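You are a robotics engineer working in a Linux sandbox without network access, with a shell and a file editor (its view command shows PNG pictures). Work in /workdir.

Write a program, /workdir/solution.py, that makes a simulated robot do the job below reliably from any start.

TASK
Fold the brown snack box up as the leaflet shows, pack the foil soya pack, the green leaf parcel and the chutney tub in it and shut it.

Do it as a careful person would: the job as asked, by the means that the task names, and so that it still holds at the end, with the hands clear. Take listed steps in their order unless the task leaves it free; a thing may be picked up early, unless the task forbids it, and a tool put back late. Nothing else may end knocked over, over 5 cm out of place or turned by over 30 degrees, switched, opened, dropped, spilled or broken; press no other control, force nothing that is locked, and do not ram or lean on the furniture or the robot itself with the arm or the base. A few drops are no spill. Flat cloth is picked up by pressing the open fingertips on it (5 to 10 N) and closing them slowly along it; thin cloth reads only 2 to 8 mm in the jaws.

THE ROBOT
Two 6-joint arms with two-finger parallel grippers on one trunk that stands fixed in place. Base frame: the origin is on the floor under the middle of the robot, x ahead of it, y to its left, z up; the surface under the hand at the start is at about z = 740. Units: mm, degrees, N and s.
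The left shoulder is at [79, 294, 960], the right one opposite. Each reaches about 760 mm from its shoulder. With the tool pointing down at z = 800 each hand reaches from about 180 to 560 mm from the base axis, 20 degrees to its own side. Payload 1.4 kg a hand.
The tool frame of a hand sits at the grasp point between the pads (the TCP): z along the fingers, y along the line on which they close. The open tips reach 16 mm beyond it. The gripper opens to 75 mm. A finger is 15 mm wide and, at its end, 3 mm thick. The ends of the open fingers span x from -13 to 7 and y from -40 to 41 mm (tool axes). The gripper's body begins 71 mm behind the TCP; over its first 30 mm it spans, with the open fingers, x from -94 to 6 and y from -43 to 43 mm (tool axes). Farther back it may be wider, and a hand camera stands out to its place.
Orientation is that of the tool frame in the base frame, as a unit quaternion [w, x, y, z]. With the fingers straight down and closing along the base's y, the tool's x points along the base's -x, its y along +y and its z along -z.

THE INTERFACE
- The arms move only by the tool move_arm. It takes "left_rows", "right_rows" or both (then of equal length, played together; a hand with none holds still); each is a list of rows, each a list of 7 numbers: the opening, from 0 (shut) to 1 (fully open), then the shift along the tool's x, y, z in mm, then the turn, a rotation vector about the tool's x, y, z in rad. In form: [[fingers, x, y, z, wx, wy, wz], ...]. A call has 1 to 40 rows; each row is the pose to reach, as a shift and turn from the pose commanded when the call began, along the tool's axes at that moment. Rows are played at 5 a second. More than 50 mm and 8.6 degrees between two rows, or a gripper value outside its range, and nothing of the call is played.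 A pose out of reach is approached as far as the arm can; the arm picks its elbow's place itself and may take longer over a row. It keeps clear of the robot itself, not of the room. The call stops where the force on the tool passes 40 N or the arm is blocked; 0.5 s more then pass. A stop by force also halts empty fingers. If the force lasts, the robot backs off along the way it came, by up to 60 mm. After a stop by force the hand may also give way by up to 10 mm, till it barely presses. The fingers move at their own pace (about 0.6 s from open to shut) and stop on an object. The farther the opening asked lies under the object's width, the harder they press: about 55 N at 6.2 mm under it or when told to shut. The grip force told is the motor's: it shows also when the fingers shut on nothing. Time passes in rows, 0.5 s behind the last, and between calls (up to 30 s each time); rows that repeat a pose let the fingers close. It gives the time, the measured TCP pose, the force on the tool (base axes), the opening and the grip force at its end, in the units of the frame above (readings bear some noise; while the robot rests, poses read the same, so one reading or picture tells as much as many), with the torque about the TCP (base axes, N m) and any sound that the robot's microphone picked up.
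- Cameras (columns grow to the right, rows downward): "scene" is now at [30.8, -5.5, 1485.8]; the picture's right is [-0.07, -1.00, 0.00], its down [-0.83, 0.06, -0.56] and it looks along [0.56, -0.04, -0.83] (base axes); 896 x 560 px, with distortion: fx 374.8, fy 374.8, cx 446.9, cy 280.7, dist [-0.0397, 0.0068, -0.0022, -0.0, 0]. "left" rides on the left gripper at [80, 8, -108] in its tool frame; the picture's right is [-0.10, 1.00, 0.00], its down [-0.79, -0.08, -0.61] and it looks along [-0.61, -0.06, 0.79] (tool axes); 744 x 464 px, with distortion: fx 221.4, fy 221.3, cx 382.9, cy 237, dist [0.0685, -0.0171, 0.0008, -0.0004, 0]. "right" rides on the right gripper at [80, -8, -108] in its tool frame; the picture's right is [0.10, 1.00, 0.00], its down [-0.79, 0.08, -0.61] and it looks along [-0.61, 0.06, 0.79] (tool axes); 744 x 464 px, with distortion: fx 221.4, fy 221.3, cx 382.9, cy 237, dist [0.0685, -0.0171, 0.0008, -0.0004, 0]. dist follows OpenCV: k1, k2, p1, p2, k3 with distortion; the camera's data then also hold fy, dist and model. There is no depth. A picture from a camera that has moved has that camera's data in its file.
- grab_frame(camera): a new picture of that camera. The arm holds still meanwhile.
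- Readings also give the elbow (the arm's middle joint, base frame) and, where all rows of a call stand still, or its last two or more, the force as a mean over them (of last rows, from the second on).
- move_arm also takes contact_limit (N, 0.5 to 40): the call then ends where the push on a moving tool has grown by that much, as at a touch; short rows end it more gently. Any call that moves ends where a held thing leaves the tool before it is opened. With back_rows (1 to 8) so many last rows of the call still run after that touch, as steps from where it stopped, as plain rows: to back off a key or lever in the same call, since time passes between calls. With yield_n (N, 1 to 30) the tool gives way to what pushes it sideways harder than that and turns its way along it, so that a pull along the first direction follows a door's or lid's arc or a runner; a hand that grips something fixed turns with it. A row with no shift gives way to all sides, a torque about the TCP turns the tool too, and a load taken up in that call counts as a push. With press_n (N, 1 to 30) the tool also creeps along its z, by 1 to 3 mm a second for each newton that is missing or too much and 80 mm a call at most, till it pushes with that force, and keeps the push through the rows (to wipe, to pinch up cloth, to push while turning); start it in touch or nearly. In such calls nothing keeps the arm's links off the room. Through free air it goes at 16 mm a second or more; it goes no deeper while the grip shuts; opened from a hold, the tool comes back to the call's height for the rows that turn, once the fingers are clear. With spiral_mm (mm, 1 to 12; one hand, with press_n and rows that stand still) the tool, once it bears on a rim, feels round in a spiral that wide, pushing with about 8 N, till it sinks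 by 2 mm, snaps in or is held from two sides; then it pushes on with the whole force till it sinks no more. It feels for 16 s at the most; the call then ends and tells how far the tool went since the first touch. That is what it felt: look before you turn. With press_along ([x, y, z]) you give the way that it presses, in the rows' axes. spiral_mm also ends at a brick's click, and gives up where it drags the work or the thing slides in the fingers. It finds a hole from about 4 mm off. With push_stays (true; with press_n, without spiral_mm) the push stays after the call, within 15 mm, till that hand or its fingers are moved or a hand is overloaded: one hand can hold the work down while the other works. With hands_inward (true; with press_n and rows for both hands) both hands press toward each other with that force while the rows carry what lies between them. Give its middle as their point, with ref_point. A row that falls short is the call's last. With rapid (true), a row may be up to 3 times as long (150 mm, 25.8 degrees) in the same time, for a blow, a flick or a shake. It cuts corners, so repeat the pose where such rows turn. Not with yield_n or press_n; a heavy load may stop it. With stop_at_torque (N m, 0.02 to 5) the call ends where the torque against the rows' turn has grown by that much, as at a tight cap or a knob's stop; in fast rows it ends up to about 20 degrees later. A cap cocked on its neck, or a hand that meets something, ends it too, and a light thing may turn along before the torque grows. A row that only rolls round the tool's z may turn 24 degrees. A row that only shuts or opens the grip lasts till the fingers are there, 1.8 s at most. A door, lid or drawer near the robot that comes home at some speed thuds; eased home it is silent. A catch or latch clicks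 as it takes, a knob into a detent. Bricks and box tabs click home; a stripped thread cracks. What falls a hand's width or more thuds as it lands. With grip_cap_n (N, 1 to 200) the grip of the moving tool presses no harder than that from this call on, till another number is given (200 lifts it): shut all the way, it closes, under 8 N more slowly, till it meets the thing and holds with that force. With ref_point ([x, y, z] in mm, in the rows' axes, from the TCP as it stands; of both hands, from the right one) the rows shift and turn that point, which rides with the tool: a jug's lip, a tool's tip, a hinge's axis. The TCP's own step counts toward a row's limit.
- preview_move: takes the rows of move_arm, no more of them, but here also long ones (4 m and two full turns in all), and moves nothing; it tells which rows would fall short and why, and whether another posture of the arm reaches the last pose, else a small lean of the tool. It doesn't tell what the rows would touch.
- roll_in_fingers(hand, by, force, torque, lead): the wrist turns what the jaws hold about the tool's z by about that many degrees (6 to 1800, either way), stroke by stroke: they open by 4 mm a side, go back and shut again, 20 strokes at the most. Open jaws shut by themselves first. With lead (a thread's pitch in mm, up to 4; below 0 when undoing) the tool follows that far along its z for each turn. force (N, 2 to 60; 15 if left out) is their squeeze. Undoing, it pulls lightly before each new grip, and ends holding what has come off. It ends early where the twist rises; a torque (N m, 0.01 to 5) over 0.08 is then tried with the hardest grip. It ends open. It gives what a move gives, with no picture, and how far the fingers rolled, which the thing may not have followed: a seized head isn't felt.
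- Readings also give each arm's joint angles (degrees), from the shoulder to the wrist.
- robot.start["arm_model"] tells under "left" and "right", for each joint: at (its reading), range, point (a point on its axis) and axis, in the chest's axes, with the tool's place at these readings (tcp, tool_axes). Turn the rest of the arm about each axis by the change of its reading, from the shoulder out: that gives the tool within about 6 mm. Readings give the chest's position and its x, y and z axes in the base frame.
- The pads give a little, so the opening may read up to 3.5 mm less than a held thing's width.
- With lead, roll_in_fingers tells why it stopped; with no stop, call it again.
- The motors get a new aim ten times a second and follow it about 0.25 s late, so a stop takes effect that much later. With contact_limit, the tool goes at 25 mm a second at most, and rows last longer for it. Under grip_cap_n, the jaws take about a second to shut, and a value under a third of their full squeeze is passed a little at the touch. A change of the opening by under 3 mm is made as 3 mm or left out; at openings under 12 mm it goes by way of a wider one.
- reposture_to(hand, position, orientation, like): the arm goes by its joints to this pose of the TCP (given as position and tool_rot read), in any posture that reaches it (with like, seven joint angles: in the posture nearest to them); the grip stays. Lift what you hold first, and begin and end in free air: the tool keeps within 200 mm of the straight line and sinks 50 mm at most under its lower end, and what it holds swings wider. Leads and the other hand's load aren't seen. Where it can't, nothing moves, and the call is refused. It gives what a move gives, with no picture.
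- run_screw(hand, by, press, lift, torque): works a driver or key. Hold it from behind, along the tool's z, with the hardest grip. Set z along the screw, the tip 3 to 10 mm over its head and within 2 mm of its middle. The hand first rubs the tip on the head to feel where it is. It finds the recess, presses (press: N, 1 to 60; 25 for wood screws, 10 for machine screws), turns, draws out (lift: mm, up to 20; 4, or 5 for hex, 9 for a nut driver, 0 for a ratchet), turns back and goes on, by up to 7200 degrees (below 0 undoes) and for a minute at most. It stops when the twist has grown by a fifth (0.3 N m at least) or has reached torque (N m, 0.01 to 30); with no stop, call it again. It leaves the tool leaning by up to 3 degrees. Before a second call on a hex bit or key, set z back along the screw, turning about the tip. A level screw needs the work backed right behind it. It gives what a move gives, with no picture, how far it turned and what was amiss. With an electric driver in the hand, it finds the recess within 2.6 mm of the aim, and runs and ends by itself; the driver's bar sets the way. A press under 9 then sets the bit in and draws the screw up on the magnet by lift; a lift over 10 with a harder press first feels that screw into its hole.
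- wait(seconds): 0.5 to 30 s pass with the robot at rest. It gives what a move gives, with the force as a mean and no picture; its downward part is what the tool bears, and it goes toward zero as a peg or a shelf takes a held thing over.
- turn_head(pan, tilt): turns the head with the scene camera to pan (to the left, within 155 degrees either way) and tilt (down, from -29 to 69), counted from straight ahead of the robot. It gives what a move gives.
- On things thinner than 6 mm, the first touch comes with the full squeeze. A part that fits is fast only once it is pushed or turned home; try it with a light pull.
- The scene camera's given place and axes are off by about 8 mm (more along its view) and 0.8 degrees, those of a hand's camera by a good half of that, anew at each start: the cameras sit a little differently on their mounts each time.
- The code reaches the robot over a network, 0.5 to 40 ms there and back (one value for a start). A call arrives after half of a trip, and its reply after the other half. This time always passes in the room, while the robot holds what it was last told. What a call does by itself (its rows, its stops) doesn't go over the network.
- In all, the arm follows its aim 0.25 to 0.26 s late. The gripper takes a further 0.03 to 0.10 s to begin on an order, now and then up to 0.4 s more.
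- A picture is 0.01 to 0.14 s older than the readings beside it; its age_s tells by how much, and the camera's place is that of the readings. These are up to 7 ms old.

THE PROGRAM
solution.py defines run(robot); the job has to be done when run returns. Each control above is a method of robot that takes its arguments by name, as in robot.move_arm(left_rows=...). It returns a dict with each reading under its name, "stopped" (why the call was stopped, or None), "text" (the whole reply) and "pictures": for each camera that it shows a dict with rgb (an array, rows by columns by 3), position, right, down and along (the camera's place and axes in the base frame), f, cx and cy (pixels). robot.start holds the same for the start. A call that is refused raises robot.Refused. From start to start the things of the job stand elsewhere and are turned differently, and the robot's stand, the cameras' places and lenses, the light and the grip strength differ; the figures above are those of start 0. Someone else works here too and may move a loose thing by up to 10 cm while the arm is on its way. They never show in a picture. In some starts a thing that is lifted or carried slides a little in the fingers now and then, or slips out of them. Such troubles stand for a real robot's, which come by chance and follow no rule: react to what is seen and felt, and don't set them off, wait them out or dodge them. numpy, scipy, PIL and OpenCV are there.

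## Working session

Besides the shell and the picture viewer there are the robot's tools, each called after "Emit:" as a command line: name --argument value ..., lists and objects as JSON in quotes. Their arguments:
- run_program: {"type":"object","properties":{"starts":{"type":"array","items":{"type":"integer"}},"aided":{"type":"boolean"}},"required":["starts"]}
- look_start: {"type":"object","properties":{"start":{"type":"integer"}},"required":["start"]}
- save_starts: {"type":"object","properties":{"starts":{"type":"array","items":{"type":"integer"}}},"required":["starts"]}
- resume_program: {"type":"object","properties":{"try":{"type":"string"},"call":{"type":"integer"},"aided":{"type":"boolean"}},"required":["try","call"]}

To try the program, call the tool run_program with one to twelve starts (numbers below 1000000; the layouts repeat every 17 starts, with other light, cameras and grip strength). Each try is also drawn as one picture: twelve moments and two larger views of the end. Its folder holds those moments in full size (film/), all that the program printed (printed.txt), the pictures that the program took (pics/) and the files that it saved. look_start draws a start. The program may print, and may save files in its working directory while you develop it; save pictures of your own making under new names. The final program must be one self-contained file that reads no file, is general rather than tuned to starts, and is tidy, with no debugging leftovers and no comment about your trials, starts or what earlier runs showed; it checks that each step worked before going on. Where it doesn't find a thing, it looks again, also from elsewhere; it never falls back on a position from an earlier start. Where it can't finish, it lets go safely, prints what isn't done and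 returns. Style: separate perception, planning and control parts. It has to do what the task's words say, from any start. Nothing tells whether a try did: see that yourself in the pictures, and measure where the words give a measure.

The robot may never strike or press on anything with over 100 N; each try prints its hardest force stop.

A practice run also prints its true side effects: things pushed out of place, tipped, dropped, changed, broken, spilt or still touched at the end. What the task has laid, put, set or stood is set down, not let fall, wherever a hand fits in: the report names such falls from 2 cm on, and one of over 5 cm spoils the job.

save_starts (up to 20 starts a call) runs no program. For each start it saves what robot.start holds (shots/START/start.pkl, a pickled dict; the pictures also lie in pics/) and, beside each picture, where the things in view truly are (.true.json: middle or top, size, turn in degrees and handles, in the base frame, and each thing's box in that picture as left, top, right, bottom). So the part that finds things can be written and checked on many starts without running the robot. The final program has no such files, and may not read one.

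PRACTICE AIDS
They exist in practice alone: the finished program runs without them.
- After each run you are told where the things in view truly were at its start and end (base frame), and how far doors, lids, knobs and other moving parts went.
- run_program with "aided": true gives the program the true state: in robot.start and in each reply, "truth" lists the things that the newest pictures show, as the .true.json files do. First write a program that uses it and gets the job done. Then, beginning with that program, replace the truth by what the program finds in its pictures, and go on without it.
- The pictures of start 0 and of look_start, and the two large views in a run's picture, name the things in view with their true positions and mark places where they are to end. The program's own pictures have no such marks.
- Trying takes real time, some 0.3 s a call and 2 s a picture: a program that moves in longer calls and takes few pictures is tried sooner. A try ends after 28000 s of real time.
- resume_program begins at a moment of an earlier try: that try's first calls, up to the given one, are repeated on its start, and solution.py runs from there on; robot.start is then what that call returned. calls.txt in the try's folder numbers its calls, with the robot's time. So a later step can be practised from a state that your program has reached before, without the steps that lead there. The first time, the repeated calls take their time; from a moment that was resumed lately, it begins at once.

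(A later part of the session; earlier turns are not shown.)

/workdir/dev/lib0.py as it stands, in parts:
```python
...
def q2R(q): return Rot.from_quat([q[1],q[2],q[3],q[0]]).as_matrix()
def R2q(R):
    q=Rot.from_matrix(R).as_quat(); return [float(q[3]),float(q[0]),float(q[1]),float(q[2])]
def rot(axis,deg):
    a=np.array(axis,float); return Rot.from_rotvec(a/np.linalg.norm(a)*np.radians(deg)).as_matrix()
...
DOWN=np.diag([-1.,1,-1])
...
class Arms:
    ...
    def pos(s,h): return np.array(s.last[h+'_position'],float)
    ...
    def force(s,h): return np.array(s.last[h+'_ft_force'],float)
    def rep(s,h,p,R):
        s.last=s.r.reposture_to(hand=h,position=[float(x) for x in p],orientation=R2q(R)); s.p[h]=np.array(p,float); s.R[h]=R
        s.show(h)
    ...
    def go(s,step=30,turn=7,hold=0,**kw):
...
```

View /workdir/runs/002_start4/film.png

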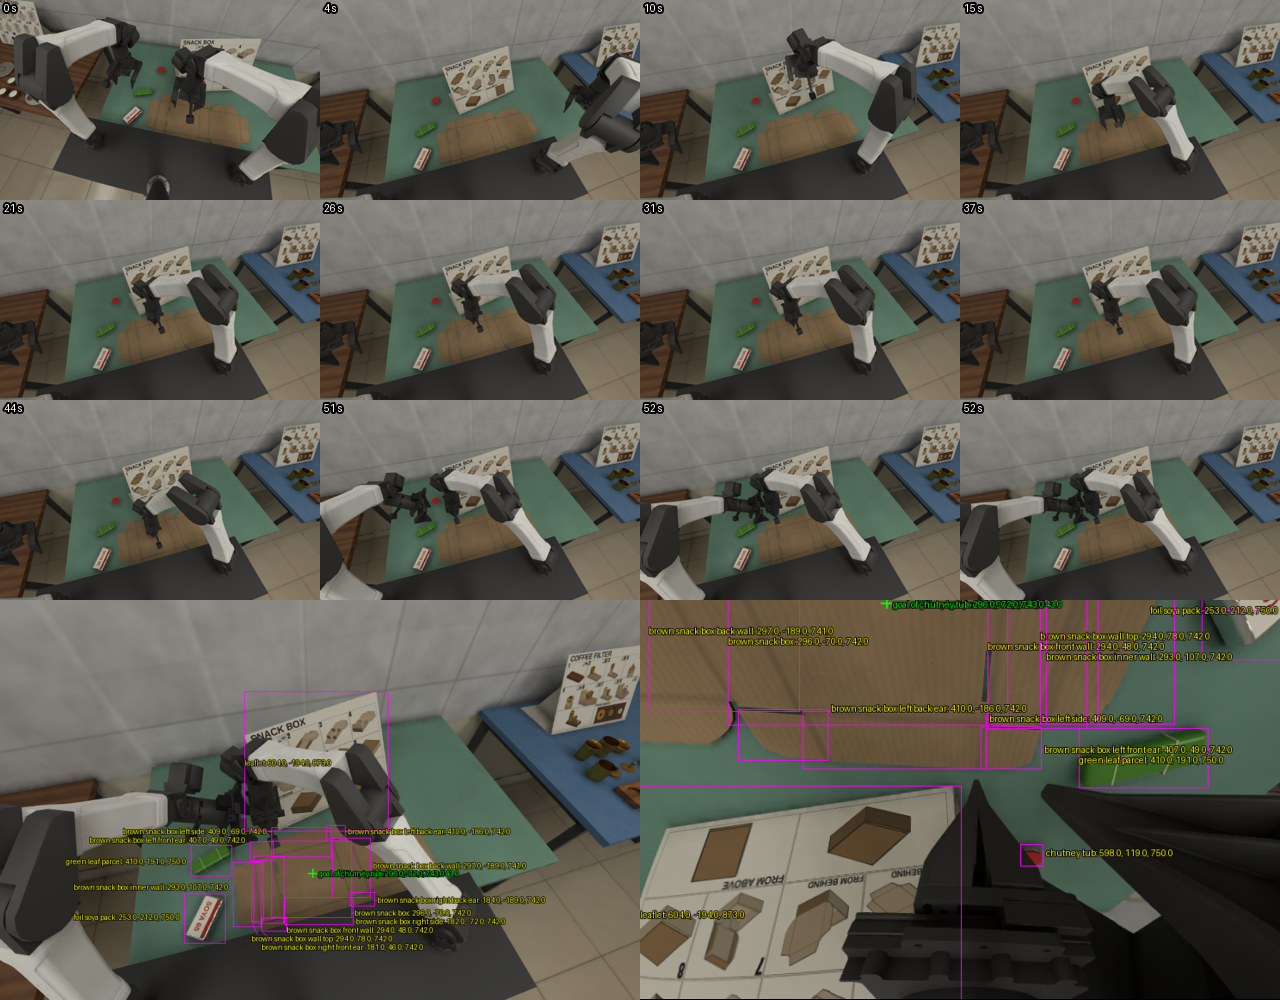

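```bash
cd /workdir; cat > dev/mont.py <<'EOF'
import sys
from PIL import Image, ImageDraw
# usage: mont.py out cols scale [crop=l,t,r,b] [flip] files...
out,cols,sc=sys.argv[1],int(sys.argv[2]),float(sys.argv[3]); fs=sys.argv[4:]
crop=None;flip=False
while fs[0].startswith('crop=') or fs[0]=='flip':
    if fs[0]=='flip': flip=True
    else: crop=tuple(map(int,fs[0][5:].split(',')))
    fs=fs[1:]
ims=[]
for f in fs:
    im=Image.open(f).convert('RGB')
    if crop: im=im.crop(crop)
    if flip: im=im.rotate(180)
    im=im.resize((int(im.width*sc),int(im.height*sc)),Image.LANCZOS)
    ImageDraw.Draw(im).text((3,3),f.split('/')[-1][:-4],fill=(255,255,0))
    ims.append(im)
W=max(i.width for i in ims);H=max(i.height for i in ims)
M=Image.new('RGB',(W*cols,H*((len(ims)+cols-1)//cols)))
for k,i in enumerate(ims): M.paste(i,((k%cols)*W,(k//cols)*H))
M.save(out)
EOF
cd runs/002_start4/pics; python3 /workdir/dev/mont.py /workdir/pics/a.png 2 1.2 flip 008_right.png 011_right.png 015_right.png 018_right.png 022_right.png 060_left.png; grep '^\[{' ../printed.txt | head -1 | python3 -c "
import json,sys
for t in json.load(sys.stdin): print(t)"
```

```text
{'name': 'brown snack box', 'centre': [296.0, -70.0, 741.0], 'size': [173.0, 183.0, 3.0], 'yaw': -179.0, 'tilt': 0, 'foot_top_z': [740.0, 743.0]}
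{'name': 'foil soya pack', 'centre': [253.0, 212.0, 750.0], 'size': [106.0, 54.0, 21.0], 'yaw': 150.0, 'tilt': 0, 'foot_top_z': [740.0, 761.0]}
{'name': 'brown snack box inside', 'top': [296.0, -72.0, 743.0], 'size': [146.0, 146.0], 'yaw': -179.0}
{'name': 'green leaf parcel', 'centre': [410.0, 191.0, 750.0], 'size': [110.0, 40.0, 21.0], 'yaw': -70.0, 'tilt': 0, 'foot_top_z': [740.0, 761.0]}
{'name': 'chutney tub', 'centre': [598.0, 119.0, 750.0], 'size': [48.0, 48.0, 21.0], 'yaw': -119.0, 'tilt': 0, 'foot_top_z': [740.0, 761.0]}
{'name': 'brown snack box lid flap', 'centre': [300.0, -410.0, 741.0], 'handles': [[300.0, -425.0, 741.0]], 'moves': 'turns', 'axis': [-1.0, -0.01, 0.0], 'pivot': [300.0, -388.0, 741.0], 'now': 0.0, 'shut_open': [90.0, 0.0]}
{'name': 'brown snack box right lid wing', 'centre': [196.0, -306.0, 741.0], 'handles': [[180.0, -319.0, 741.0]], 'moves': 'turns', 'axis': [-0.01, 1.0, 0.0], 'pivot': [217.0, -303.0, 741.0], 'now': 0.0, 'shut_open': [90.0, 0.0]}
{'name': 'brown snack box lid', 'centre': [299.0, -302.0, 741.0], 'moves': 'turns', 'axis': [-1.0, -0.01, 0.0], 'pivot': [297.0, -215.0, 741.0], 'now': 0.0, 'shut_open': [90.0, 0.0]}
{'name': 'brown snack box left lid wing', 'centre': [401.0, -304.0, 741.0], 'handles': [[418.0, -316.0, 741.0]], 'moves': 'turns', 'axis': [0.01, -1.0, 0.0], 'pivot': [381.0, -301.0, 741.0], 'now': 0.0, 'shut_open': [90.0, 0.0]}
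{'name': 'brown snack box inner wall', 'centre': [293.0, 107.0, 741.0], 'handles': [[293.0, 125.0, 741.0]], 'moves': 'turns', 'axis': [1.0, 0.01, 0.0], 'pivot': [294.0, 81.0, 741.0], 'now': -0.0, 'shut_open': [90.0, 0.0]}
{'name': 'brown snack box right back ear', 'centre': [184.0, -189.0, 741.0], 'handles': [[189.0, -212.0, 741.0]], 'moves': 'turns', 'axis': [-1.0, -0.01, 0.0], 'pivot': [183.0, -160.0, 741.0], 'now': 0.0, 'shut_open': [90.0, 0.0]}
{'name': 'brown snack box back wall', 'centre': [297.0, -189.0, 741.0], 'moves': 'turns', 'axis': [-1.0, -0.01, 0.0], 'pivot': [297.0, -162.0, 741.0], 'now': -0.0, 'shut_open': [90.0, 0.0]}
{'name': 'brown snack box wall top', 'centre': [294.0, 78.0, 741.0], 'moves': 'turns', 'axis': [1.0, 0.01, 0.0], 'pivot': [294.0, 74.0, 741.0], 'now': -0.0, 'shut_open': [90.0, 0.0]}
{'name': 'brown snack box front wall', 'centre': [294.0, 48.0, 741.0], 'moves': 'turns', 'axis': [1.0, 0.01, 0.0], 'pivot': [294.0, 21.0, 741.0], 'now': -0.0, 'shut_open': [90.0, 0.0]}
{'name': 'brown snack box right front ear', 'centre': [181.0, 46.0, 741.0], 'handles': [[185.0, 69.0, 741.0]], 'moves': 'turns', 'axis': [1.0, 0.01, 0.0], 'pivot': [181.0, 16.0, 741.0], 'now': -0.0, 'shut_open': [90.0, 0.0]}
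{'name': 'brown snack box left back ear', 'centre': [410.0, -186.0, 741.0], 'handles': [[400.0, -209.0, 741.0]], 'moves': 'turns', 'axis': [-1.0, -0.01, 0.0], 'pivot': [410.0, -157.0, 741.0], 'now': 0.0, 'shut_open': [90.0, 0.0]}
```

View /workdir/pics/a.png

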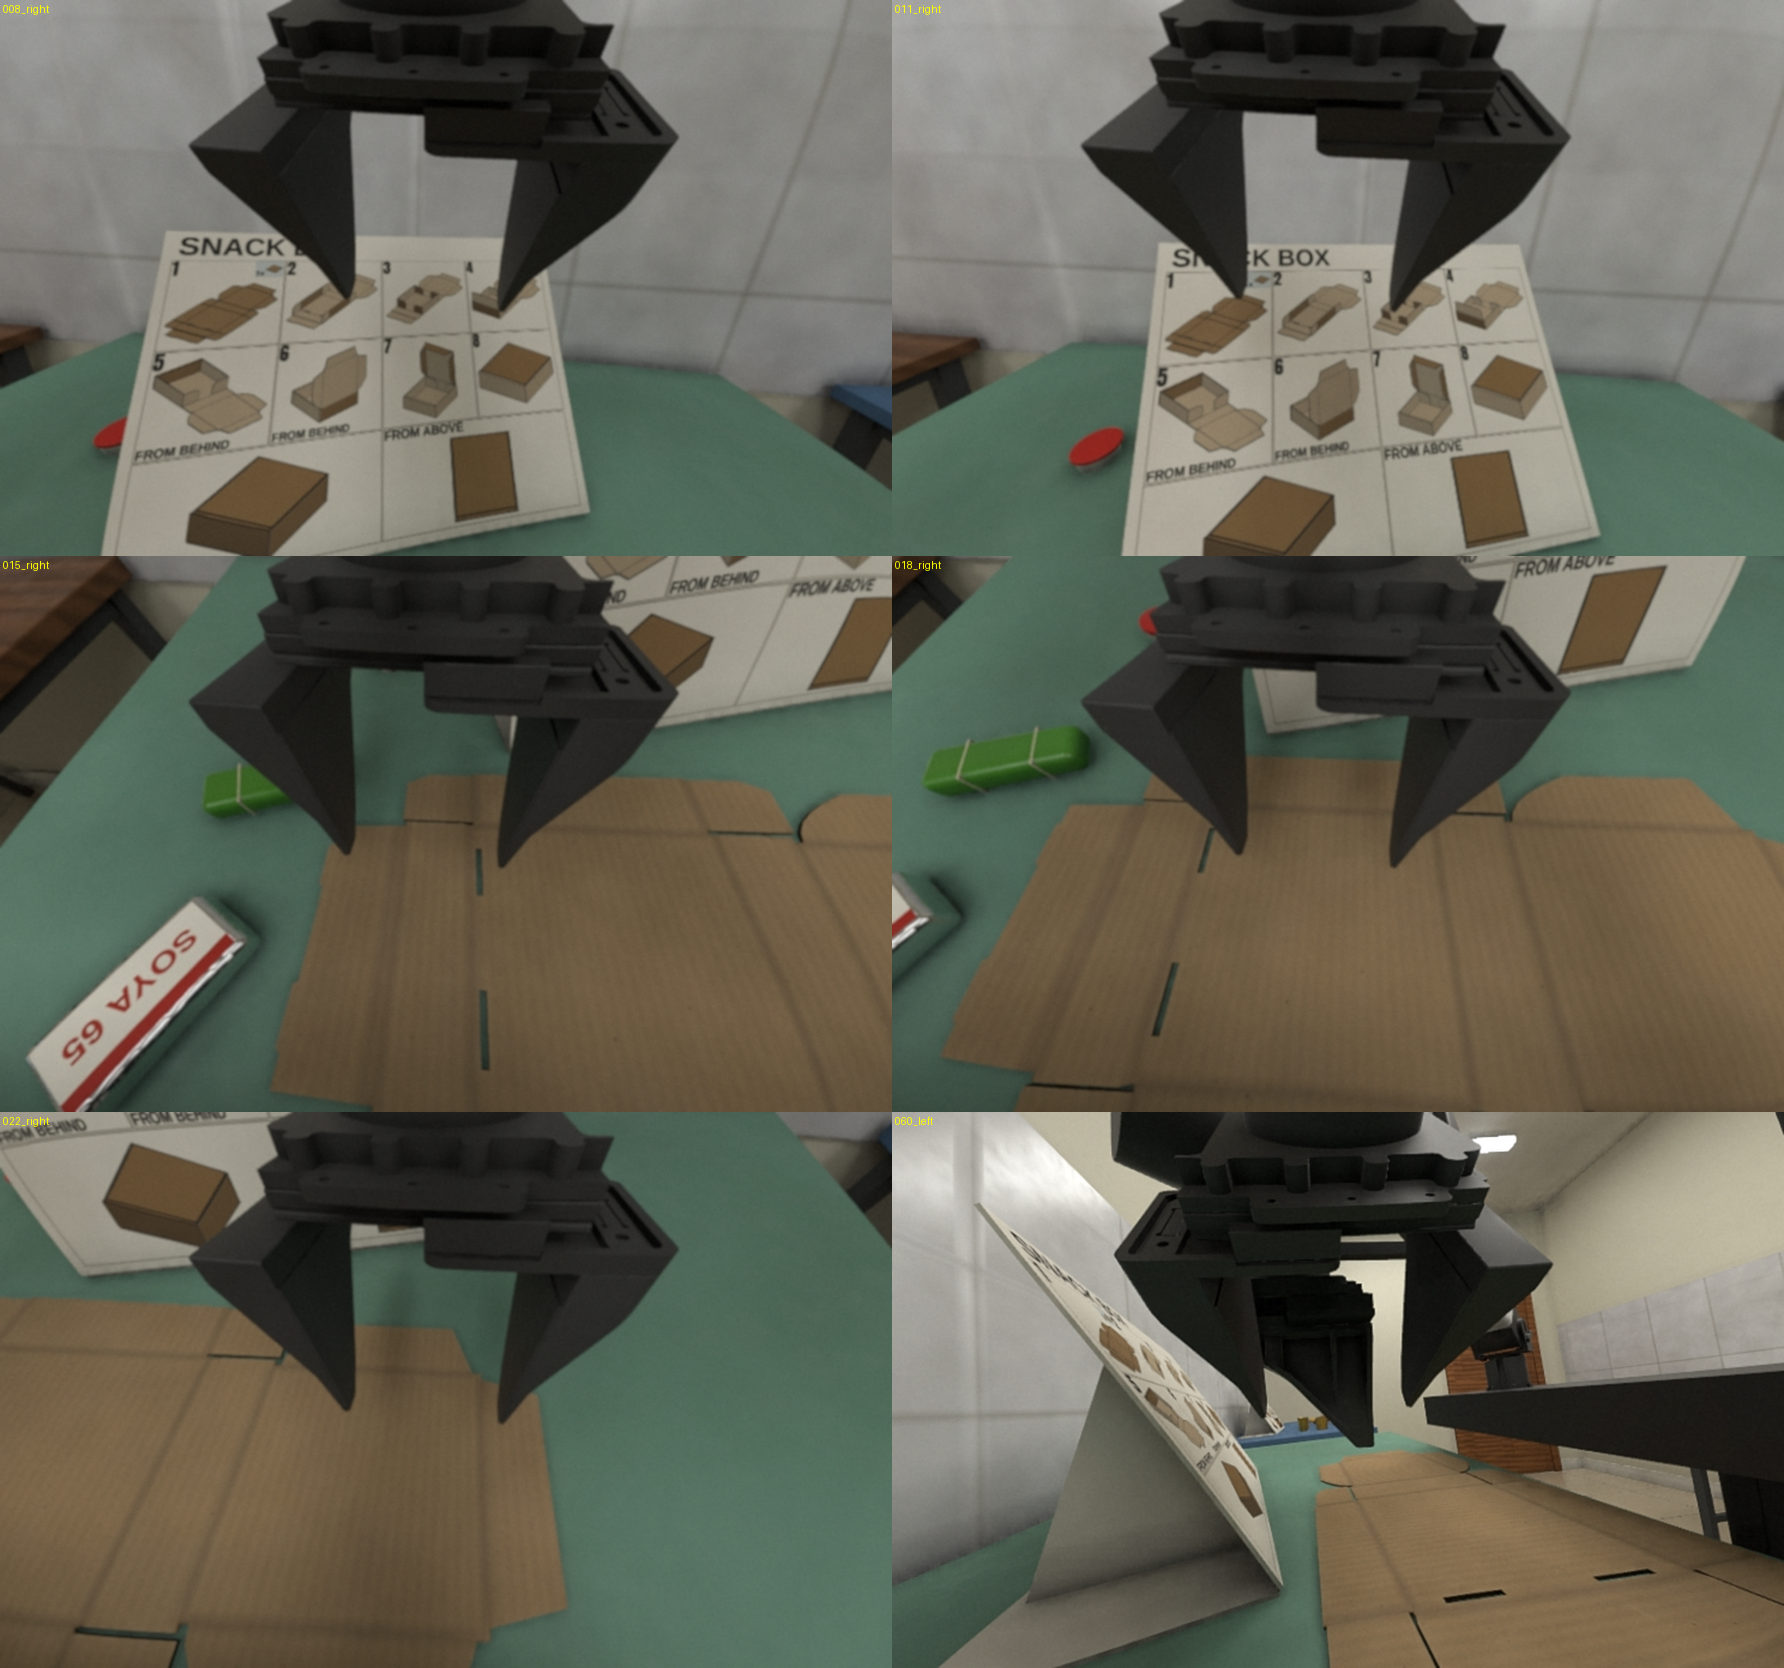

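```bash
cd /workdir; cat > dev/vis.py <<'EOF'
import numpy as np, cv2, json
from PIL import Image
def load(path):
    c=json.load(open(path+'.json')); c={k:(np.array(v,float) if isinstance(v,list) else v) for k,v in c.items()}
    c['rgb']=np.array(Image.open(path+'.png').convert('RGB')); return c
def proj(c,P):
    d=np.asarray(P,float)-c['position']; z=d@c['along']; x=d@c['right']/z; y=d@c['down']/z
    k1,k2,p1,p2,k3=c['dist']; r=x*x+y*y; s=1+k1*r+k2*r*r+k3*r**3
    return np.stack([c['f']*(x*s+2*p1*x*y+p2*(r+2*x*x))+c['cx'],c['fy']*(y*s+p1*(r+2*y*y)+2*p2*x*y)+c['cy']],-1)
EOF
python3 -c "
import sys; sys.path.insert(0,'dev')
from vis import *
th=np.radians(0.75);S=2.6
out=[]
for n in ['004_scene']:
    c=load('runs/002_start4/pics/'+n)
    u,v=np.meshgrid(np.arange(170,-170,-1/S),np.arange(230,-390,-1/S),indexing='ij')
    P=np.stack([296+u*np.cos(th)-v*np.sin(th),-70.4+u*np.sin(th)+v*np.cos(th),u*0+743],-1)
    m=proj(c,P).astype(np.float32)
    im=cv2.remap(c['rgb'],m[...,0],m[...,1],cv2.INTER_CUBIC)
    im=np.clip(im*1.6,0,255).astype(np.uint8)
    for a in range(-150,151,50):
        for b in range(-350,201,50):
            cv2.drawMarker(im,(int((230-b)*S),int((170-a)*S)),(0,0,255),cv2.MARKER_CROSS,8)
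    out.append(im)
Image.fromarray(np.vstack(out)).save('pics/a.png')
c=Image.open('runs/002_start4/pics/060_left.png').crop((260,100,460,300)).resize((900,900),Image.LANCZOS).point(lambda x:255*(x/255)**0.45);c.save('pics/b.png')
"
```

```text
(no output)
```

View /workdir/pics/a.png

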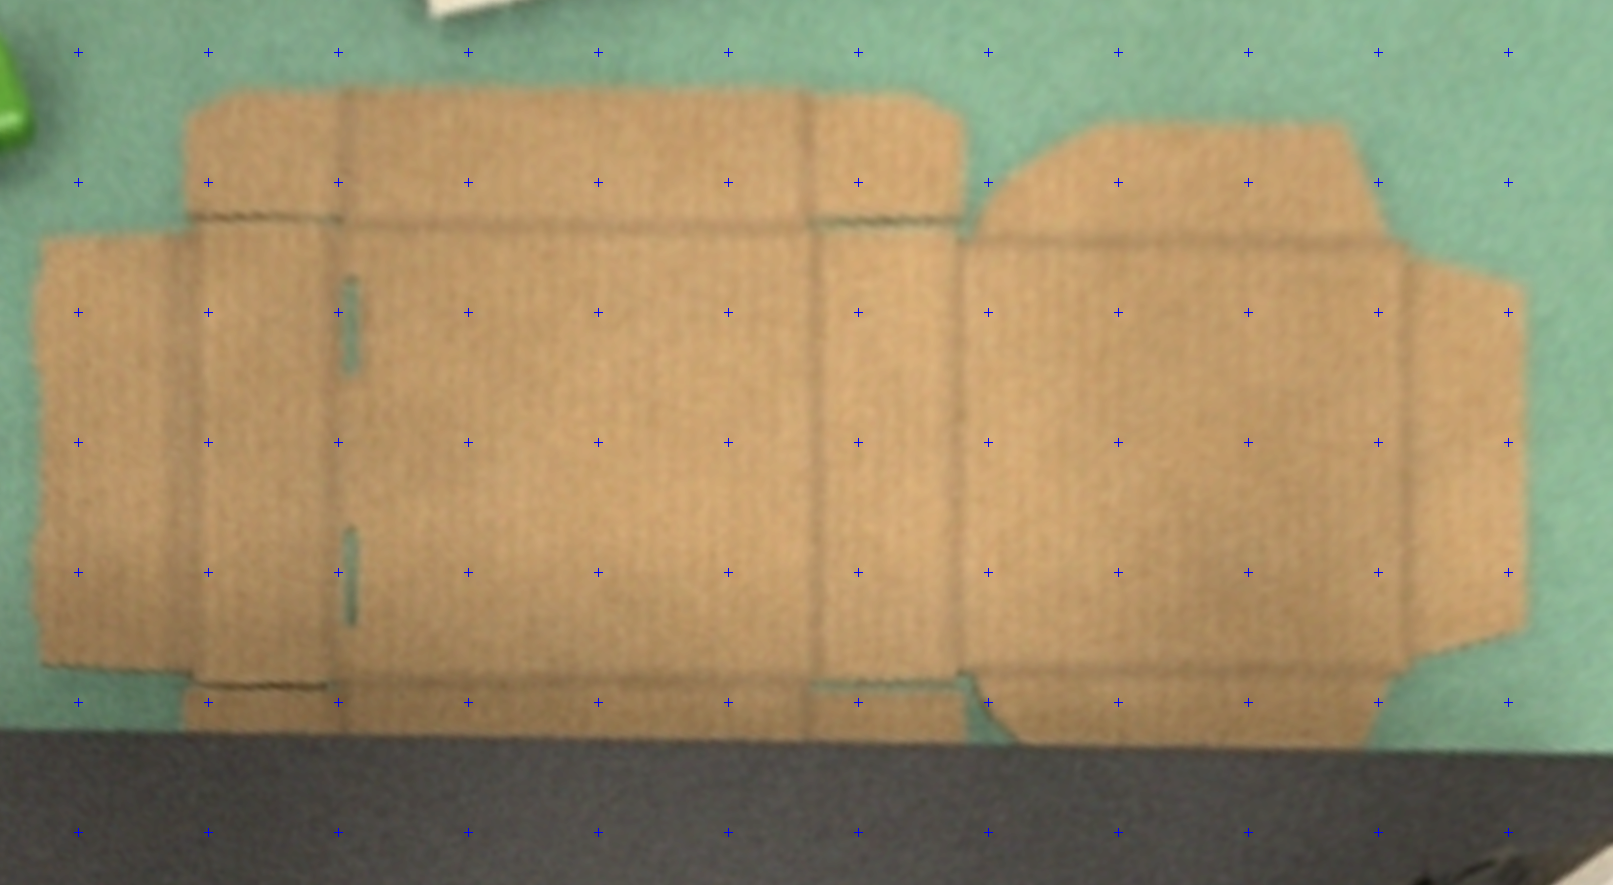

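View /workdir/pics/b.png

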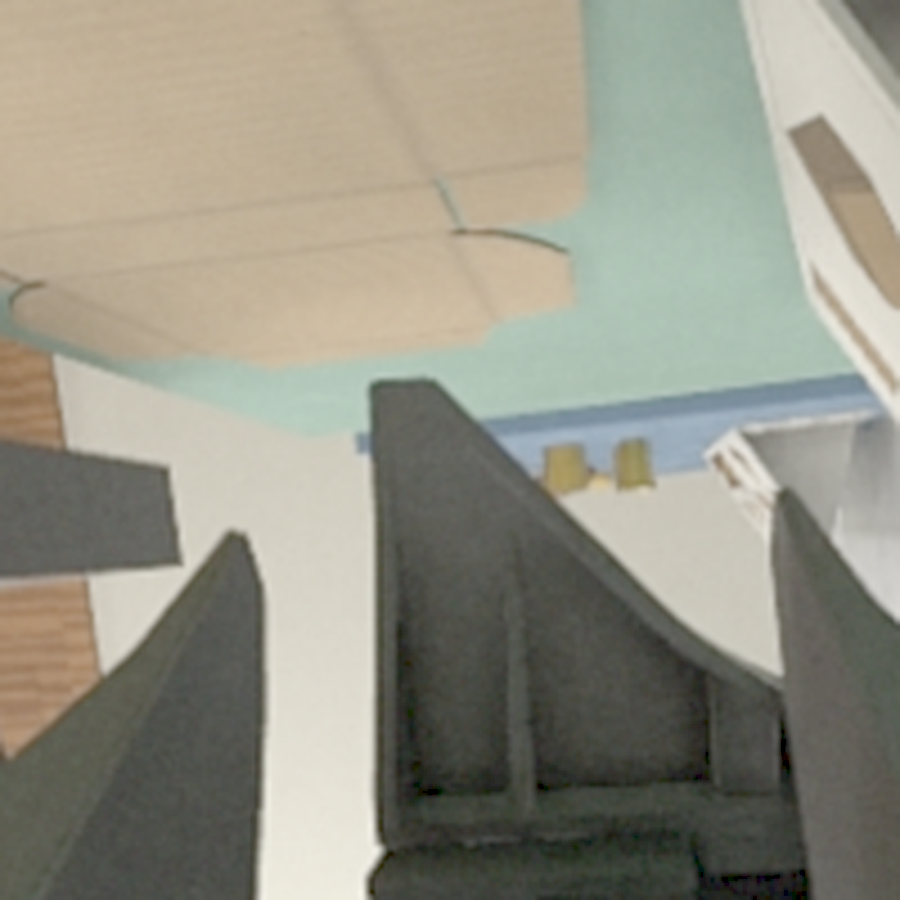

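```bash
cd /workdir/dev; cat >> lib0.py <<'EOF'
def tool(yaw,lean=0,tilt=0):
    a=np.radians(lean)
    return rot([-np.sin(a),np.cos(a),0],tilt)@rot(Z,yaw)@DOWN
SH={'right side':'RS','left side':'LS','right front ear':'RFE','left front ear':'LFE','right back ear':'RBE','left back ear':'LBE','front wall':'FW','wall top':'WT','inner wall':'IW','back wall':'BW','lid':'LID','right lid wing':'RW','left lid wing':'LW','lid flap':'FL'}
def tr(r,tag=''):
    T={t['name']:t for t in r.get('truth',[])}
    b=T.get('brown snack box')
    print('   ',tag,'box',b and (b['centre'],b['yaw'],b['tilt']),' '.join(f"{v}={T['brown snack box '+k]['now']:.0f}" for k,v in SH.items() if 'brown snack box '+k in T and abs(T['brown snack box '+k]['now'])>0.5))
def boxframe(r):
    T={t['name']:t for t in r['truth']}; b=T['brown snack box']
    th=b['yaw']+180; th=(th+180)%360-180
    Rb=rot(Z,th); o=np.array([b['centre'][0],b['centre'][1],740.])
    return (lambda u,v,z:o+Rb@np.array([u,v,z],float)),th
def tip(p,R,g=0,off=(0,0,16)): return (np.array(p)-R@np.array(off,float),R,g)
def _show(s,h,tag=''):
    print(h[0],'t',s.last['t'],'cmd',s.p[h],'err',s.pos(h)-s.p[h],'F',s.force(h),'w',s.last[h+'_gripper_width'],s.last['stopped'] or '',[ (k,v) for k,v in s.last.items() if 'sound' in k or 'short' in k or 'hear' in k] or '')
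Arms.show=_show
EOF
cat > e2.py <<'EOF'
def run(robot):
    A=Arms(robot)
    B,th=boxframe(robot.start)
    RL=tool(-90,90,25)
    A.rep('right',B(150,-30,150),tool(th))
    A.rep('left',B(0,50,100),RL)
    for z in (10,3,-2,-7,-12):
        tr(A.go(left=tip(B(0,50,z),RL),hold=2))
    RR=tool(th); E=(6,0,16)
    A.go(right=tip(B(152,-30,20),RR,0,E))
    for z in (0,-3,-6):
        A.go(right=tip(B(152,-30,z),RR,0,E),hold=2)
    for u,z in [(144,-4),(140,-4),(136,-4),(132,-4),(132,2),(131,8),(128,14),(120,22),(110,28),(98,32),(88,32)]:
        tr(A.go(right=tip(B(u,-30,z),RR,0,E),step=4,hold=2),(u,z))
    tr(A.go(right=tip(B(145,-30,32),RR,0,E),step=10),'rel')
    tr(robot.wait(seconds=5))
    for u,z in [(88,32),(78,32),(68,32),(145,32),(55,32),(145,32),(55,32),(45,20),(55,32),(145,32)]:
        R=tool(th,0,0)
        tr(A.go(right=tip(B(u,-30,z),R,0,E),step=8,hold=2),(u,z))
    tr(robot.wait(seconds=20))
EOF
cat lib0.py e2.py > ../solution.py
```

```text
(no output)
```

Emit:
run_program --starts '[1]' --aided true

```text
start 1: the program crashed; ended at 0 s after 1 calls; force stops 0; side effects: none; picture: runs/003_start1/film.png
truly, at the start (base frame, mm): brown snack box middle [335.0, -58.0, 741.0], turned 178.0 degrees; foil soya pack middle [301.0, 226.0, 750.0], turned 67.0 degrees; brown snack box inside top [334.0, -59.0, 743.0], turned 178.0 degrees; green leaf parcel middle [465.0, 278.0, 750.0], turned -94.0 degrees; chutney tub middle [539.0, 15.0, 750.0], turned -43.0 degrees; brown snack box right side middle [221.0, -53.0, 741.0], turned to 0.0 degrees (shut 90.0, open 0.0); brown snack box right front ear middle [227.0, 65.0, 741.0], turned to -0.0 degrees (shut 90.0, open 0.0); brown snack box front wall middle [339.0, 61.0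, 741.0], turned to -0.0 degrees (shut 90.0, open 0.0); brown snack box right back ear middle [217.0, -170.0, 741.0], turned to 0.0 degrees (shut 90.0, open 0.0); brown snack box wall top middle [341.0, 90.0, 741.0], turned to -0.0 degrees (shut 90.0, open 0.0); brown snack box back wall middle [330.0, -176.0, 741.0], turned to -0.0 degrees (shut 90.0, open 0.0); brown snack box inner wall middle [342.0, 120.0, 741.0], turned to -0.0 degrees (shut 90.0, open 0.0); brown snack box left side middle [448.0, -62.0, 741.0], turned to 0.0 degrees (shut 90.0, open 0.0); brown snack box left front ear middle [452.0, 55.0, 741.0], turned to -0.0 degrees (shut 90.0, open 0.0); brown snack box left back ear middle [443.0, -180.0, 741.0], turned to 0.0 degrees (shut 90.0, open 0.0); brown snack box right lid wing middle [222.0, -288.0, 741.0], turned to 0.0 degrees (shut 90.0, open 0.0)
truly, at the end (base frame, mm): brown snack box middle [335.0, -58.0, 741.0], turned 178.0 degrees; foil soya pack middle [301.0, 226.0, 750.0], turned 67.0 degrees; brown snack box inside top [334.0, -59.0, 743.0], turned 178.0 degrees; green leaf parcel middle [465.0, 278.0, 750.0], turned -94.0 degrees; chutney tub middle [539.0, 15.0, 750.0], turned -43.0 degrees; brown snack box right side middle [221.0, -53.0, 741.0], turned to 0.0 degrees (shut 90.0, open 0.0); brown snack box right front ear middle [227.0, 65.0, 741.0], turned to -0.0 degrees (shut 90.0, open 0.0); brown snack box front wall middle [339.0, 61.0, 741.0], turned to -0.0 degrees (shut 90.0, open 0.0); brown snack box right back ear middle [217.0, -170.0, 741.0], turned to 0.0 degrees (shut 90.0, open 0.0); brown snack box wall top middle [341.0, 90.0, 741.0], turned to -0.0 degrees (shut 90.0, open 0.0); brown snack box back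 wall middle [330.0, -176.0, 741.0], turned to -0.0 degrees (shut 90.0, open 0.0); brown snack box inner wall middle [342.0, 120.0, 741.0], turned to -0.0 degrees (shut 90.0, open 0.0); brown snack box left side middle [448.0, -62.0, 741.0], turned to 0.0 degrees (shut 90.0, open 0.0); brown snack box left front ear middle [452.0, 55.0, 741.0], turned to -0.0 degrees (shut 90.0, open 0.0); brown snack box left back ear middle [443.0, -180.0, 741.0], turned to 0.0 degrees (shut 90.0, open 0.0); brown snack box right lid wing middle [222.0, -288.0, 741.0], turned to 0.0 degrees (shut 90.0, open 0.0)
truly, parts that move: brown snack box right side turns from 90 (shut) to 0 (open) degrees: 0 at the start, 0 to 0 on the way, 0 at the end; brown snack box right front ear turns from 90 (shut) to 0 (open) degrees: -0 at the start, -0 to -0 on the way, -0 at the end; brown snack box front wall turns from 90 (shut) to 0 (open) degrees: -0 at the start, -0 to -0 on the way, -0 at the end; brown snack box right back ear turns from 90 (shut) to 0 (open) degrees: 0 at the start, 0 to 0 on the way, 0 at the end; brown snack box wall top turns from 90 (shut) to 0 (open) degrees: -0 at the start, -0 to -0 on the way, -0 at the end; brown snack box back wall turns from 90 (shut) to 0 (open) degrees: -0 at the start, -0 to -0 on the way, -0 at the end; brown snack box inner wall turns from 90 (shut) to 0 (open) degrees: -0 at the start, -0 to -0 on the way, -0 at the end; brown snack box left side turns from 90 (shut) to 0 (open) degrees: 0 at the start, 0 to 0 on the way, 0 at the end
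Traceback (most recent call last):
  File "solution.py", line 71, in run
    A.rep('right',B(150,-30,150),tool(th))
    ~~~~~^^^^^^^^^^^^^^^^^^^^^^^^^^^^^^^^^
  File "solution.py", line 22, in rep
    s.last=s.r.reposture_to(hand=h,position=[float(x) for x in p],orientation=R2q(R)); s.p[h]=np.array(p,float); s.R[h]=R
           ~~~~~~~~~~~~~~~~^^^^^^^^^^^^^^^^^^^^^^^^^^^^^^^^^^^^^^^^^^^^^^^^^^^^^^^^^^
Refused: it found no way there; nothing moved
```

```bash
cd /workdir/dev; cat >> lib0.py <<'EOF'
LIM=np.array([[-148,173],[-88,118],[2,175],[-88,88],[2,178],[-118,118]],float)
def ik(h,p,R):
    s=1 if h=='left' else -1
    W=np.asarray(p)-166.3*R[:,2]-44*R[:,0]-[60,300*s,960]
    az=np.arctan2(W[1],W[0]); er=np.array([np.cos(az),np.sin(az),0]); el=np.cross(Z,er)
    zt=R[:,2]; lat=np.arcsin(np.clip(zt@el,-1,1)); d=zt-(zt@el)*el; d/=np.linalg.norm(d)
    J=W-74*d; r,z=J@er-20,J[2]; D=np.hypot(r,z)
    a,b=264,252.2
    Dc=min(D,a+b-1e-6)
    q2=90-np.degrees(np.arctan2(z,r)+np.arccos((a*a+Dc*Dc-b*b)/(2*a*Dc)))
    q3=13.77+180-np.degrees(np.arccos((a*a+b*b-Dc*Dc)/(2*a*b)))
    q4=np.degrees(np.arctan2(d@er,d[2]))%360-q2-q3
    x0=np.cross(el,d); q6=np.degrees(np.arctan2(np.cross(x0,R[:,0])@zt,x0@R[:,0]))
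    q=np.array([-s*np.degrees(az),q2,q3,q4,90+s*np.degrees(lat),-s*q6])
    return q,min(np.min(q-LIM[:,0]),np.min(LIM[:,1]-q),(a+b-D)/2)
EOF
python3 -c "
from lib0 import *
for s in (0,3,8,11):
    d=pickle.load(open(f'../shots/{s}/start.pkl','rb'))
    for h in('left','right'): print(ik(h,d[h+'_position'],q2R(d[h+'_tool_rot'])),d[h+'_joint angles'])
print(ik('left',[408.4,53.7,883],rot(Z,-90)@rot(Y,-60)@DOWN),'20 21.4 115.3 11.6 36.7 -53.9')
print(ik('right',[469.7,-52.2,1009.9],q2R([0.3, -0.003, 0.954, 0.004])),'35.1, 27.7, 66.4, 55.8, 108.7, 29.6')
print(ik('right',[484,-93,890],DOWN),ik('right',[484,-93,800],DOWN))
"
sed -i "s/A.rep('right',B(150,-30,150),tool(th))/A.rep('right',B(50,-30,150),tool(th))/" e2.py; cat lib0.py e2.py > ../solution.py
```

```text
(array([16.8, 14. , 90. , 75.3, 90.2, 16.8]), np.float64(12.72109333922343)) [16.8, 14.0, 0.0, 90.0, 75.3, 90.2, 16.8]
(array([35.6, 23.3, 82.4, 73.8, 89.9, 35.2]), np.float64(14.179355291521134)) [35.5, 23.3, 0.0, 82.4, 73.9, 89.9, 35.3]
(array([-36.9,   4.9,  93.2,  81.5,  90.4, -36.8]), np.float64(6.487750970365369)) [-36.9, 4.9, 0.0, 93.2, 81.6, 90.4, -36.8]
(array([30.6, 15. , 93.9, 71.6, 89.6, 30.4]), np.float64(16.439588046872757)) [30.6, 15.1, 0.0, 93.8, 71.5, 89.7, 30.4]
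(array([-29.8,  24.1,  81.6,  73.6,  90.5, -29.7]), np.float64(14.433722725593142)) [-29.9, 24.1, 0.0, 81.6, 73.6, 90.5, -29.7]
(array([ 13.5,   9.8, 100.3,  69.5,  89.6,  13.5]), np.float64(18.476544066089133)) [13.5, 9.7, 0.0, 100.3, 69.4, 89.6, 13.5]
(array([-20.6,   6.6, 103.7,  69.5,  90.1, -20.6]), np.float64(18.509592757642963)) [-20.7, 6.6, 0.0, 103.8, 69.5, 90.1, -20.6]
(array([ 12.7,   8.5, 101.6,  69.5,  89.6,  12.7]), np.float64(18.494934787103475)) [12.6, 8.5, 0.0, 101.6, 69.5, 89.5, 12.6]
(array([ 19.6,  22.3, 114.1,  13.4,  35.3, -54.5]), np.float64(33.34509267018209)) 20 21.4 115.3 11.6 36.7 -53.9
(array([ 35.1,  27.7,  66.5,  55.8, 108.7,  29.7]), np.float64(26.837419640941278)) 35.1, 27.7, 66.4, 55.8, 108.7, 29.6
(array([23.9, 70.9, 13.8, 95.3, 90. , 23.9]), np.float64(-7.3285766768323555)) (array([23.9, 65.9, 44.1, 70. , 90. , 23.9]), np.float64(8.975694343764673))
```

Emit:
run_program --starts '[1]' --aided true

```text
start 1: the program crashed; ended at 1 s after 2 calls; force stops 0; side effects: none; picture: runs/004_start1/film.png
truly, at the start (base frame, mm): brown snack box middle [335.0, -58.0, 741.0], turned 178.0 degrees; foil soya pack middle [301.0, 226.0, 750.0], turned 67.0 degrees; brown snack box inside top [334.0, -59.0, 743.0], turned 178.0 degrees; green leaf parcel middle [465.0, 278.0, 750.0], turned -94.0 degrees; chutney tub middle [539.0, 15.0, 750.0], turned -43.0 degrees; brown snack box right side middle [221.0, -53.0, 741.0], turned to 0.0 degrees (shut 90.0, open 0.0); brown snack box right front ear middle [227.0, 65.0, 741.0], turned to -0.0 degrees (shut 90.0, open 0.0); brown snack box front wall middle [339.0, 61.0, 741.0], turned to -0.0 degrees (shut 90.0, open 0.0); brown snack box right back ear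 middle [217.0, -170.0, 741.0], turned to 0.0 degrees (shut 90.0, open 0.0); brown snack box wall top middle [341.0, 90.0, 741.0], turned to -0.0 degrees (shut 90.0, open 0.0); brown snack box back wall middle [330.0, -176.0, 741.0], turned to -0.0 degrees (shut 90.0, open 0.0); brown snack box inner wall middle [342.0, 120.0, 741.0], turned to -0.0 degrees (shut 90.0, open 0.0); brown snack box left side middle [448.0, -62.0, 741.0], turned to 0.0 degrees (shut 90.0, open 0.0); brown snack box left front ear middle [452.0, 55.0, 741.0], turned to -0.0 degrees (shut 90.0, open 0.0); brown snack box left back ear middle [443.0, -180.0, 741.0], turned to 0.0 degrees (shut 90.0, open 0.0); brown snack box right lid wing middle [222.0, -288.0, 741.0], turned to 0.0 degrees (shut 90.0, open 0.0)
truly, at the end (base frame, mm): brown snack box middle [335.0, -58.0, 741.0], turned 178.0 degrees; foil soya pack middle [301.0, 226.0, 750.0], turned 67.0 degrees; brown snack box inside top [334.0, -59.0, 743.0], turned 178.0 degrees; green leaf parcel middle [465.0, 278.0, 750.0], turned -94.0 degrees; chutney tub middle [539.0, 15.0, 750.0], turned -43.0 degrees; brown snack box left side middle [448.0, -62.0, 741.0], turned to 0.0 degrees (shut 90.0, open 0.0); brown snack box back wall middle [330.0, -176.0, 741.0], turned to -0.0 degrees (shut 90.0, open 0.0); brown snack box left back ear middle [443.0, -180.0, 741.0], turned to 0.0 degrees (shut 90.0, open 0.0); brown snack box front wall middle [339.0, 61.0, 741.0], turned to -0.0 degrees (shut 90.0, open 0.0); brown snack box right side middle [221.0, -53.0, 741.0], turned to 0.0 degrees (shut 90.0, open 0.0); brown snack box left front ear middle [452.0, 55.0, 741.0], turned to -0.0 degrees (shut 90.0, open 0.0); brown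 snack box right back ear middle [217.0, -170.0, 741.0], turned to 0.0 degrees (shut 90.0, open 0.0); brown snack box wall top middle [341.0, 90.0, 741.0], turned to -0.0 degrees (shut 90.0, open 0.0); brown snack box lid middle [325.0, -289.0, 741.0], turned to 0.0 degrees (shut 90.0, open 0.0); brown snack box left lid wing middle [427.0, -296.0, 741.0], turned to 0.0 degrees (shut 90.0, open 0.0); brown snack box inner wall middle [342.0, 120.0, 741.0], turned to -0.0 degrees (shut 90.0, open 0.0)
truly, parts that move: brown snack box right side turns from 90 (shut) to 0 (open) degrees: 0 at the start, 0 to 0 on the way, 0 at the end; brown snack box right front ear turns from 90 (shut) to 0 (open) degrees: -0 at the start, -0 to -0 on the way, -0 at the end; brown snack box front wall turns from 90 (shut) to 0 (open) degrees: -0 at the start, -0 to -0 on the way, -0 at the end; brown snack box right back ear turns from 90 (shut) to 0 (open) degrees: 0 at the start, 0 to 0 on the way, 0 at the end; brown snack box wall top turns from 90 (shut) to 0 (open) degrees: -0 at the start, -0 to -0 on the way, -0 at the end; brown snack box back wall turns from 90 (shut) to 0 (open) degrees: -0 at the start, -0 to -0 on the way, -0 at the end; brown snack box inner wall turns from 90 (shut) to 0 (open) degrees: -0 at the start, -0 to -0 on the way, -0 at the end; brown snack box left side turns from 90 (shut) to 0 (open) degrees: 0 at the start, 0 to 0 on the way, 0 at the end
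r t 0.9 cmd [383.9 -89.7 890. ] err [-3.3  0.2  2.5] F [-5.2 -2.7 -1. ] w 75.0  
Traceback (most recent call last):
  File "solution.py", line 87, in run
    A.rep('left',B(0,50,100),RL)
    ~~~~~^^^^^^^^^^^^^^^^^^^^^^^
  File "solution.py", line 22, in rep
    s.last=s.r.reposture_to(hand=h,position=[float(x) for x in p],orientation=R2q(R)); s.p[h]=np.array(p,float); s.R[h]=R
           ~~~~~~~~~~~~~~~~^^^^^^^^^^^^^^^^^^^^^^^^^^^^^^^^^^^^^^^^^^^^^^^^^^^^^^^^^^
Refused: it found no way there; nothing moved
```

```bash
cd /workdir/dev; cat > fake.py <<'EOF'
import sys,pickle,json,runpy,io,contextlib
from lib0 import *
from scipy.spatial.distance import cdist
def seg(a,b,r0,r1,n): return [list(np.array(a)*(1-t)+np.array(b)*t)+[r0*(1-t)+r1*t] for t in np.linspace(0,1,n)]
def spheres(h,p,R,g):
    S=[];w=37.5*g
    for s in(-1,1):
        S+=seg([0,s*(w+1.5),12],[-8,s*(w+15),-58],5,16,7)+seg([-20,s*(w+5),-12],[-75,s*(w+12),-60],6,15,5)+[[-42,s*(w+14),-58,16]]
    for x in(-12,-44,-76):
        for y in(-26,0,26): S.append([x,y,-86,19])
    S+=seg([-44,0,-120],[-44,0,-180],34,34,3)+seg([0,0,-125],[70,0,-120],10,10,4)+[[88,0,-118,24]]
    S=np.array(S,float); S[:,:3]=p+S[:,:3]@R.T
    s=1 if h=='left' else -1
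    q,_=ik(h,p,R); az=np.radians(-s*q[0]); er=np.array([np.cos(az),np.sin(az),0])
    dirn=lambda a: er*np.sin(np.radians(a))+Z*np.cos(np.radians(a))
    sh=np.array([60,300*s,960])+20*er; el=sh+264*dirn(q[1]); J=el+252.2*dirn(q[1]+q[2]-13.77); W=J+74*dirn(q[1:4].sum())
    A=seg(J,W+45*dirn(q[1:4].sum()-90),42,36,3)+seg(el+55*dirn(q[1]+q[2]-90),J,45,40,6)+seg(sh,el,45,50,5)
    return np.vstack([S,A])
def clear(L,Rr):
    a,b=spheres('left',*L),spheres('right',*Rr)
    return (cdist(a[:,:3],b[:,:3])-a[:,3:]-b[:,3]).min()
def plate(h,p,R,g):
    a=spheres(h,p,R,g)[:-5]
    d=np.hypot(np.maximum(a[:,0]-150,0),np.maximum(np.abs(a[:,2]-888)-10,0))-a[:,3]
    return d.min()
class Fake:
    class Refused(Exception): pass
    def __init__(s,n):
        s.start=pickle.load(open(f'/workdir/shots/{n}/start.pkl','rb'))
        s.start['truth']=json.load(open(f'/workdir/shots/{n}/pics/000_scene.true.json'))['things']
        s.c={h:(np.array(s.start[h+'_position']),q2R(s.start[h+'_tool_rot']),1) for h in('left','right')}; s.n=0
    def rd(s):
        s.n+=1
        d=dict(s.start)
        for h,(p,R,g) in s.c.items(): d[h+'_position']=list(p); d[h+'_tool_rot']=R2q(R); d[h+'_gripper_width']=75*g
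        return d
    def chk(s,L):
        m=np.array([[ik('left',*c['left'][:2])[1],ik('right',*c['right'][:2])[1],clear(c['left'],c['right']),min(plate(h,*c[h]) for h in c)] for c in L]).min(0)
        if min(m[:2])<3 or min(m[2:])<12:
            import traceback
            ln=[f.line for f in traceback.extract_stack() if f.name=='run'][-1]
            print('call',s.n+1,'ikL,ikR,clear,plate',m,ln[:110],file=sys.stderr)
    def reposture_to(s,hand,position,orientation,**k):
        s.c[hand]=(np.array(position),q2R(orientation),s.c[hand][2]); s.chk([s.c]); return s.rd()
    def move_arm(s,left_rows=None,right_rows=None,**k):
        L=[]
        for i in range(len(left_rows or right_rows)):
            c=dict(s.c)
            for h,rows in(('left',left_rows),('right',right_rows)):
                if rows:
                    p,R,g=s.c[h]; r=np.array(rows[i]); c[h]=(p+R@r[1:4],R@Rot.from_rotvec(r[4:]).as_matrix(),r[0])
            L.append(c)
        s.chk(L); s.c=L[-1]; return s.rd()
    def wait(s,**k): return s.rd()
    def grab_frame(s,**k): return s.rd()
    def turn_head(s,**k): return s.rd()
if __name__=='__main__':
    f=Fake(int(sys.argv[1]))
    with contextlib.redirect_stdout(io.StringIO()):
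        runpy.run_path('/workdir/solution.py')['run'](f)
    print('calls',f.n)
EOF
python3 fake.py 1 2>&1 | head -5
sed -i "s/RL=tool(-90,90,25)/RL=tool(0,90,35)/; s/B(0,50,/B(-20,55,/g; s/B(50,-30,150)/B(50,-70,150)/" e2.py; cat lib0.py e2.py > ../solution.py; python3 fake.py 1
```

```text
call 2 ikL,ikR,clear,plate [ 56.8  21.7 -17.3 118.2] A.rep('left',B(0,50,100),RL)
call 3 ikL,ikR,clear,plate [ 61.9  21.7  -6.7 141.7] tr(A.go(left=tip(B(0,50,z),RL),hold=2))
call 4 ikL,ikR,clear,plate [ 65.5  21.7  -6.2 142.1] tr(A.go(left=tip(B(0,50,z),RL),hold=2))
call 5 ikL,ikR,clear,plate [ 65.3  21.7  -5.1 142.5] tr(A.go(left=tip(B(0,50,z),RL),hold=2))
call 6 ikL,ikR,clear,plate [ 65.2  21.7  -3.6 143. ] tr(A.go(left=tip(B(0,50,z),RL),hold=2))
calls 35
```

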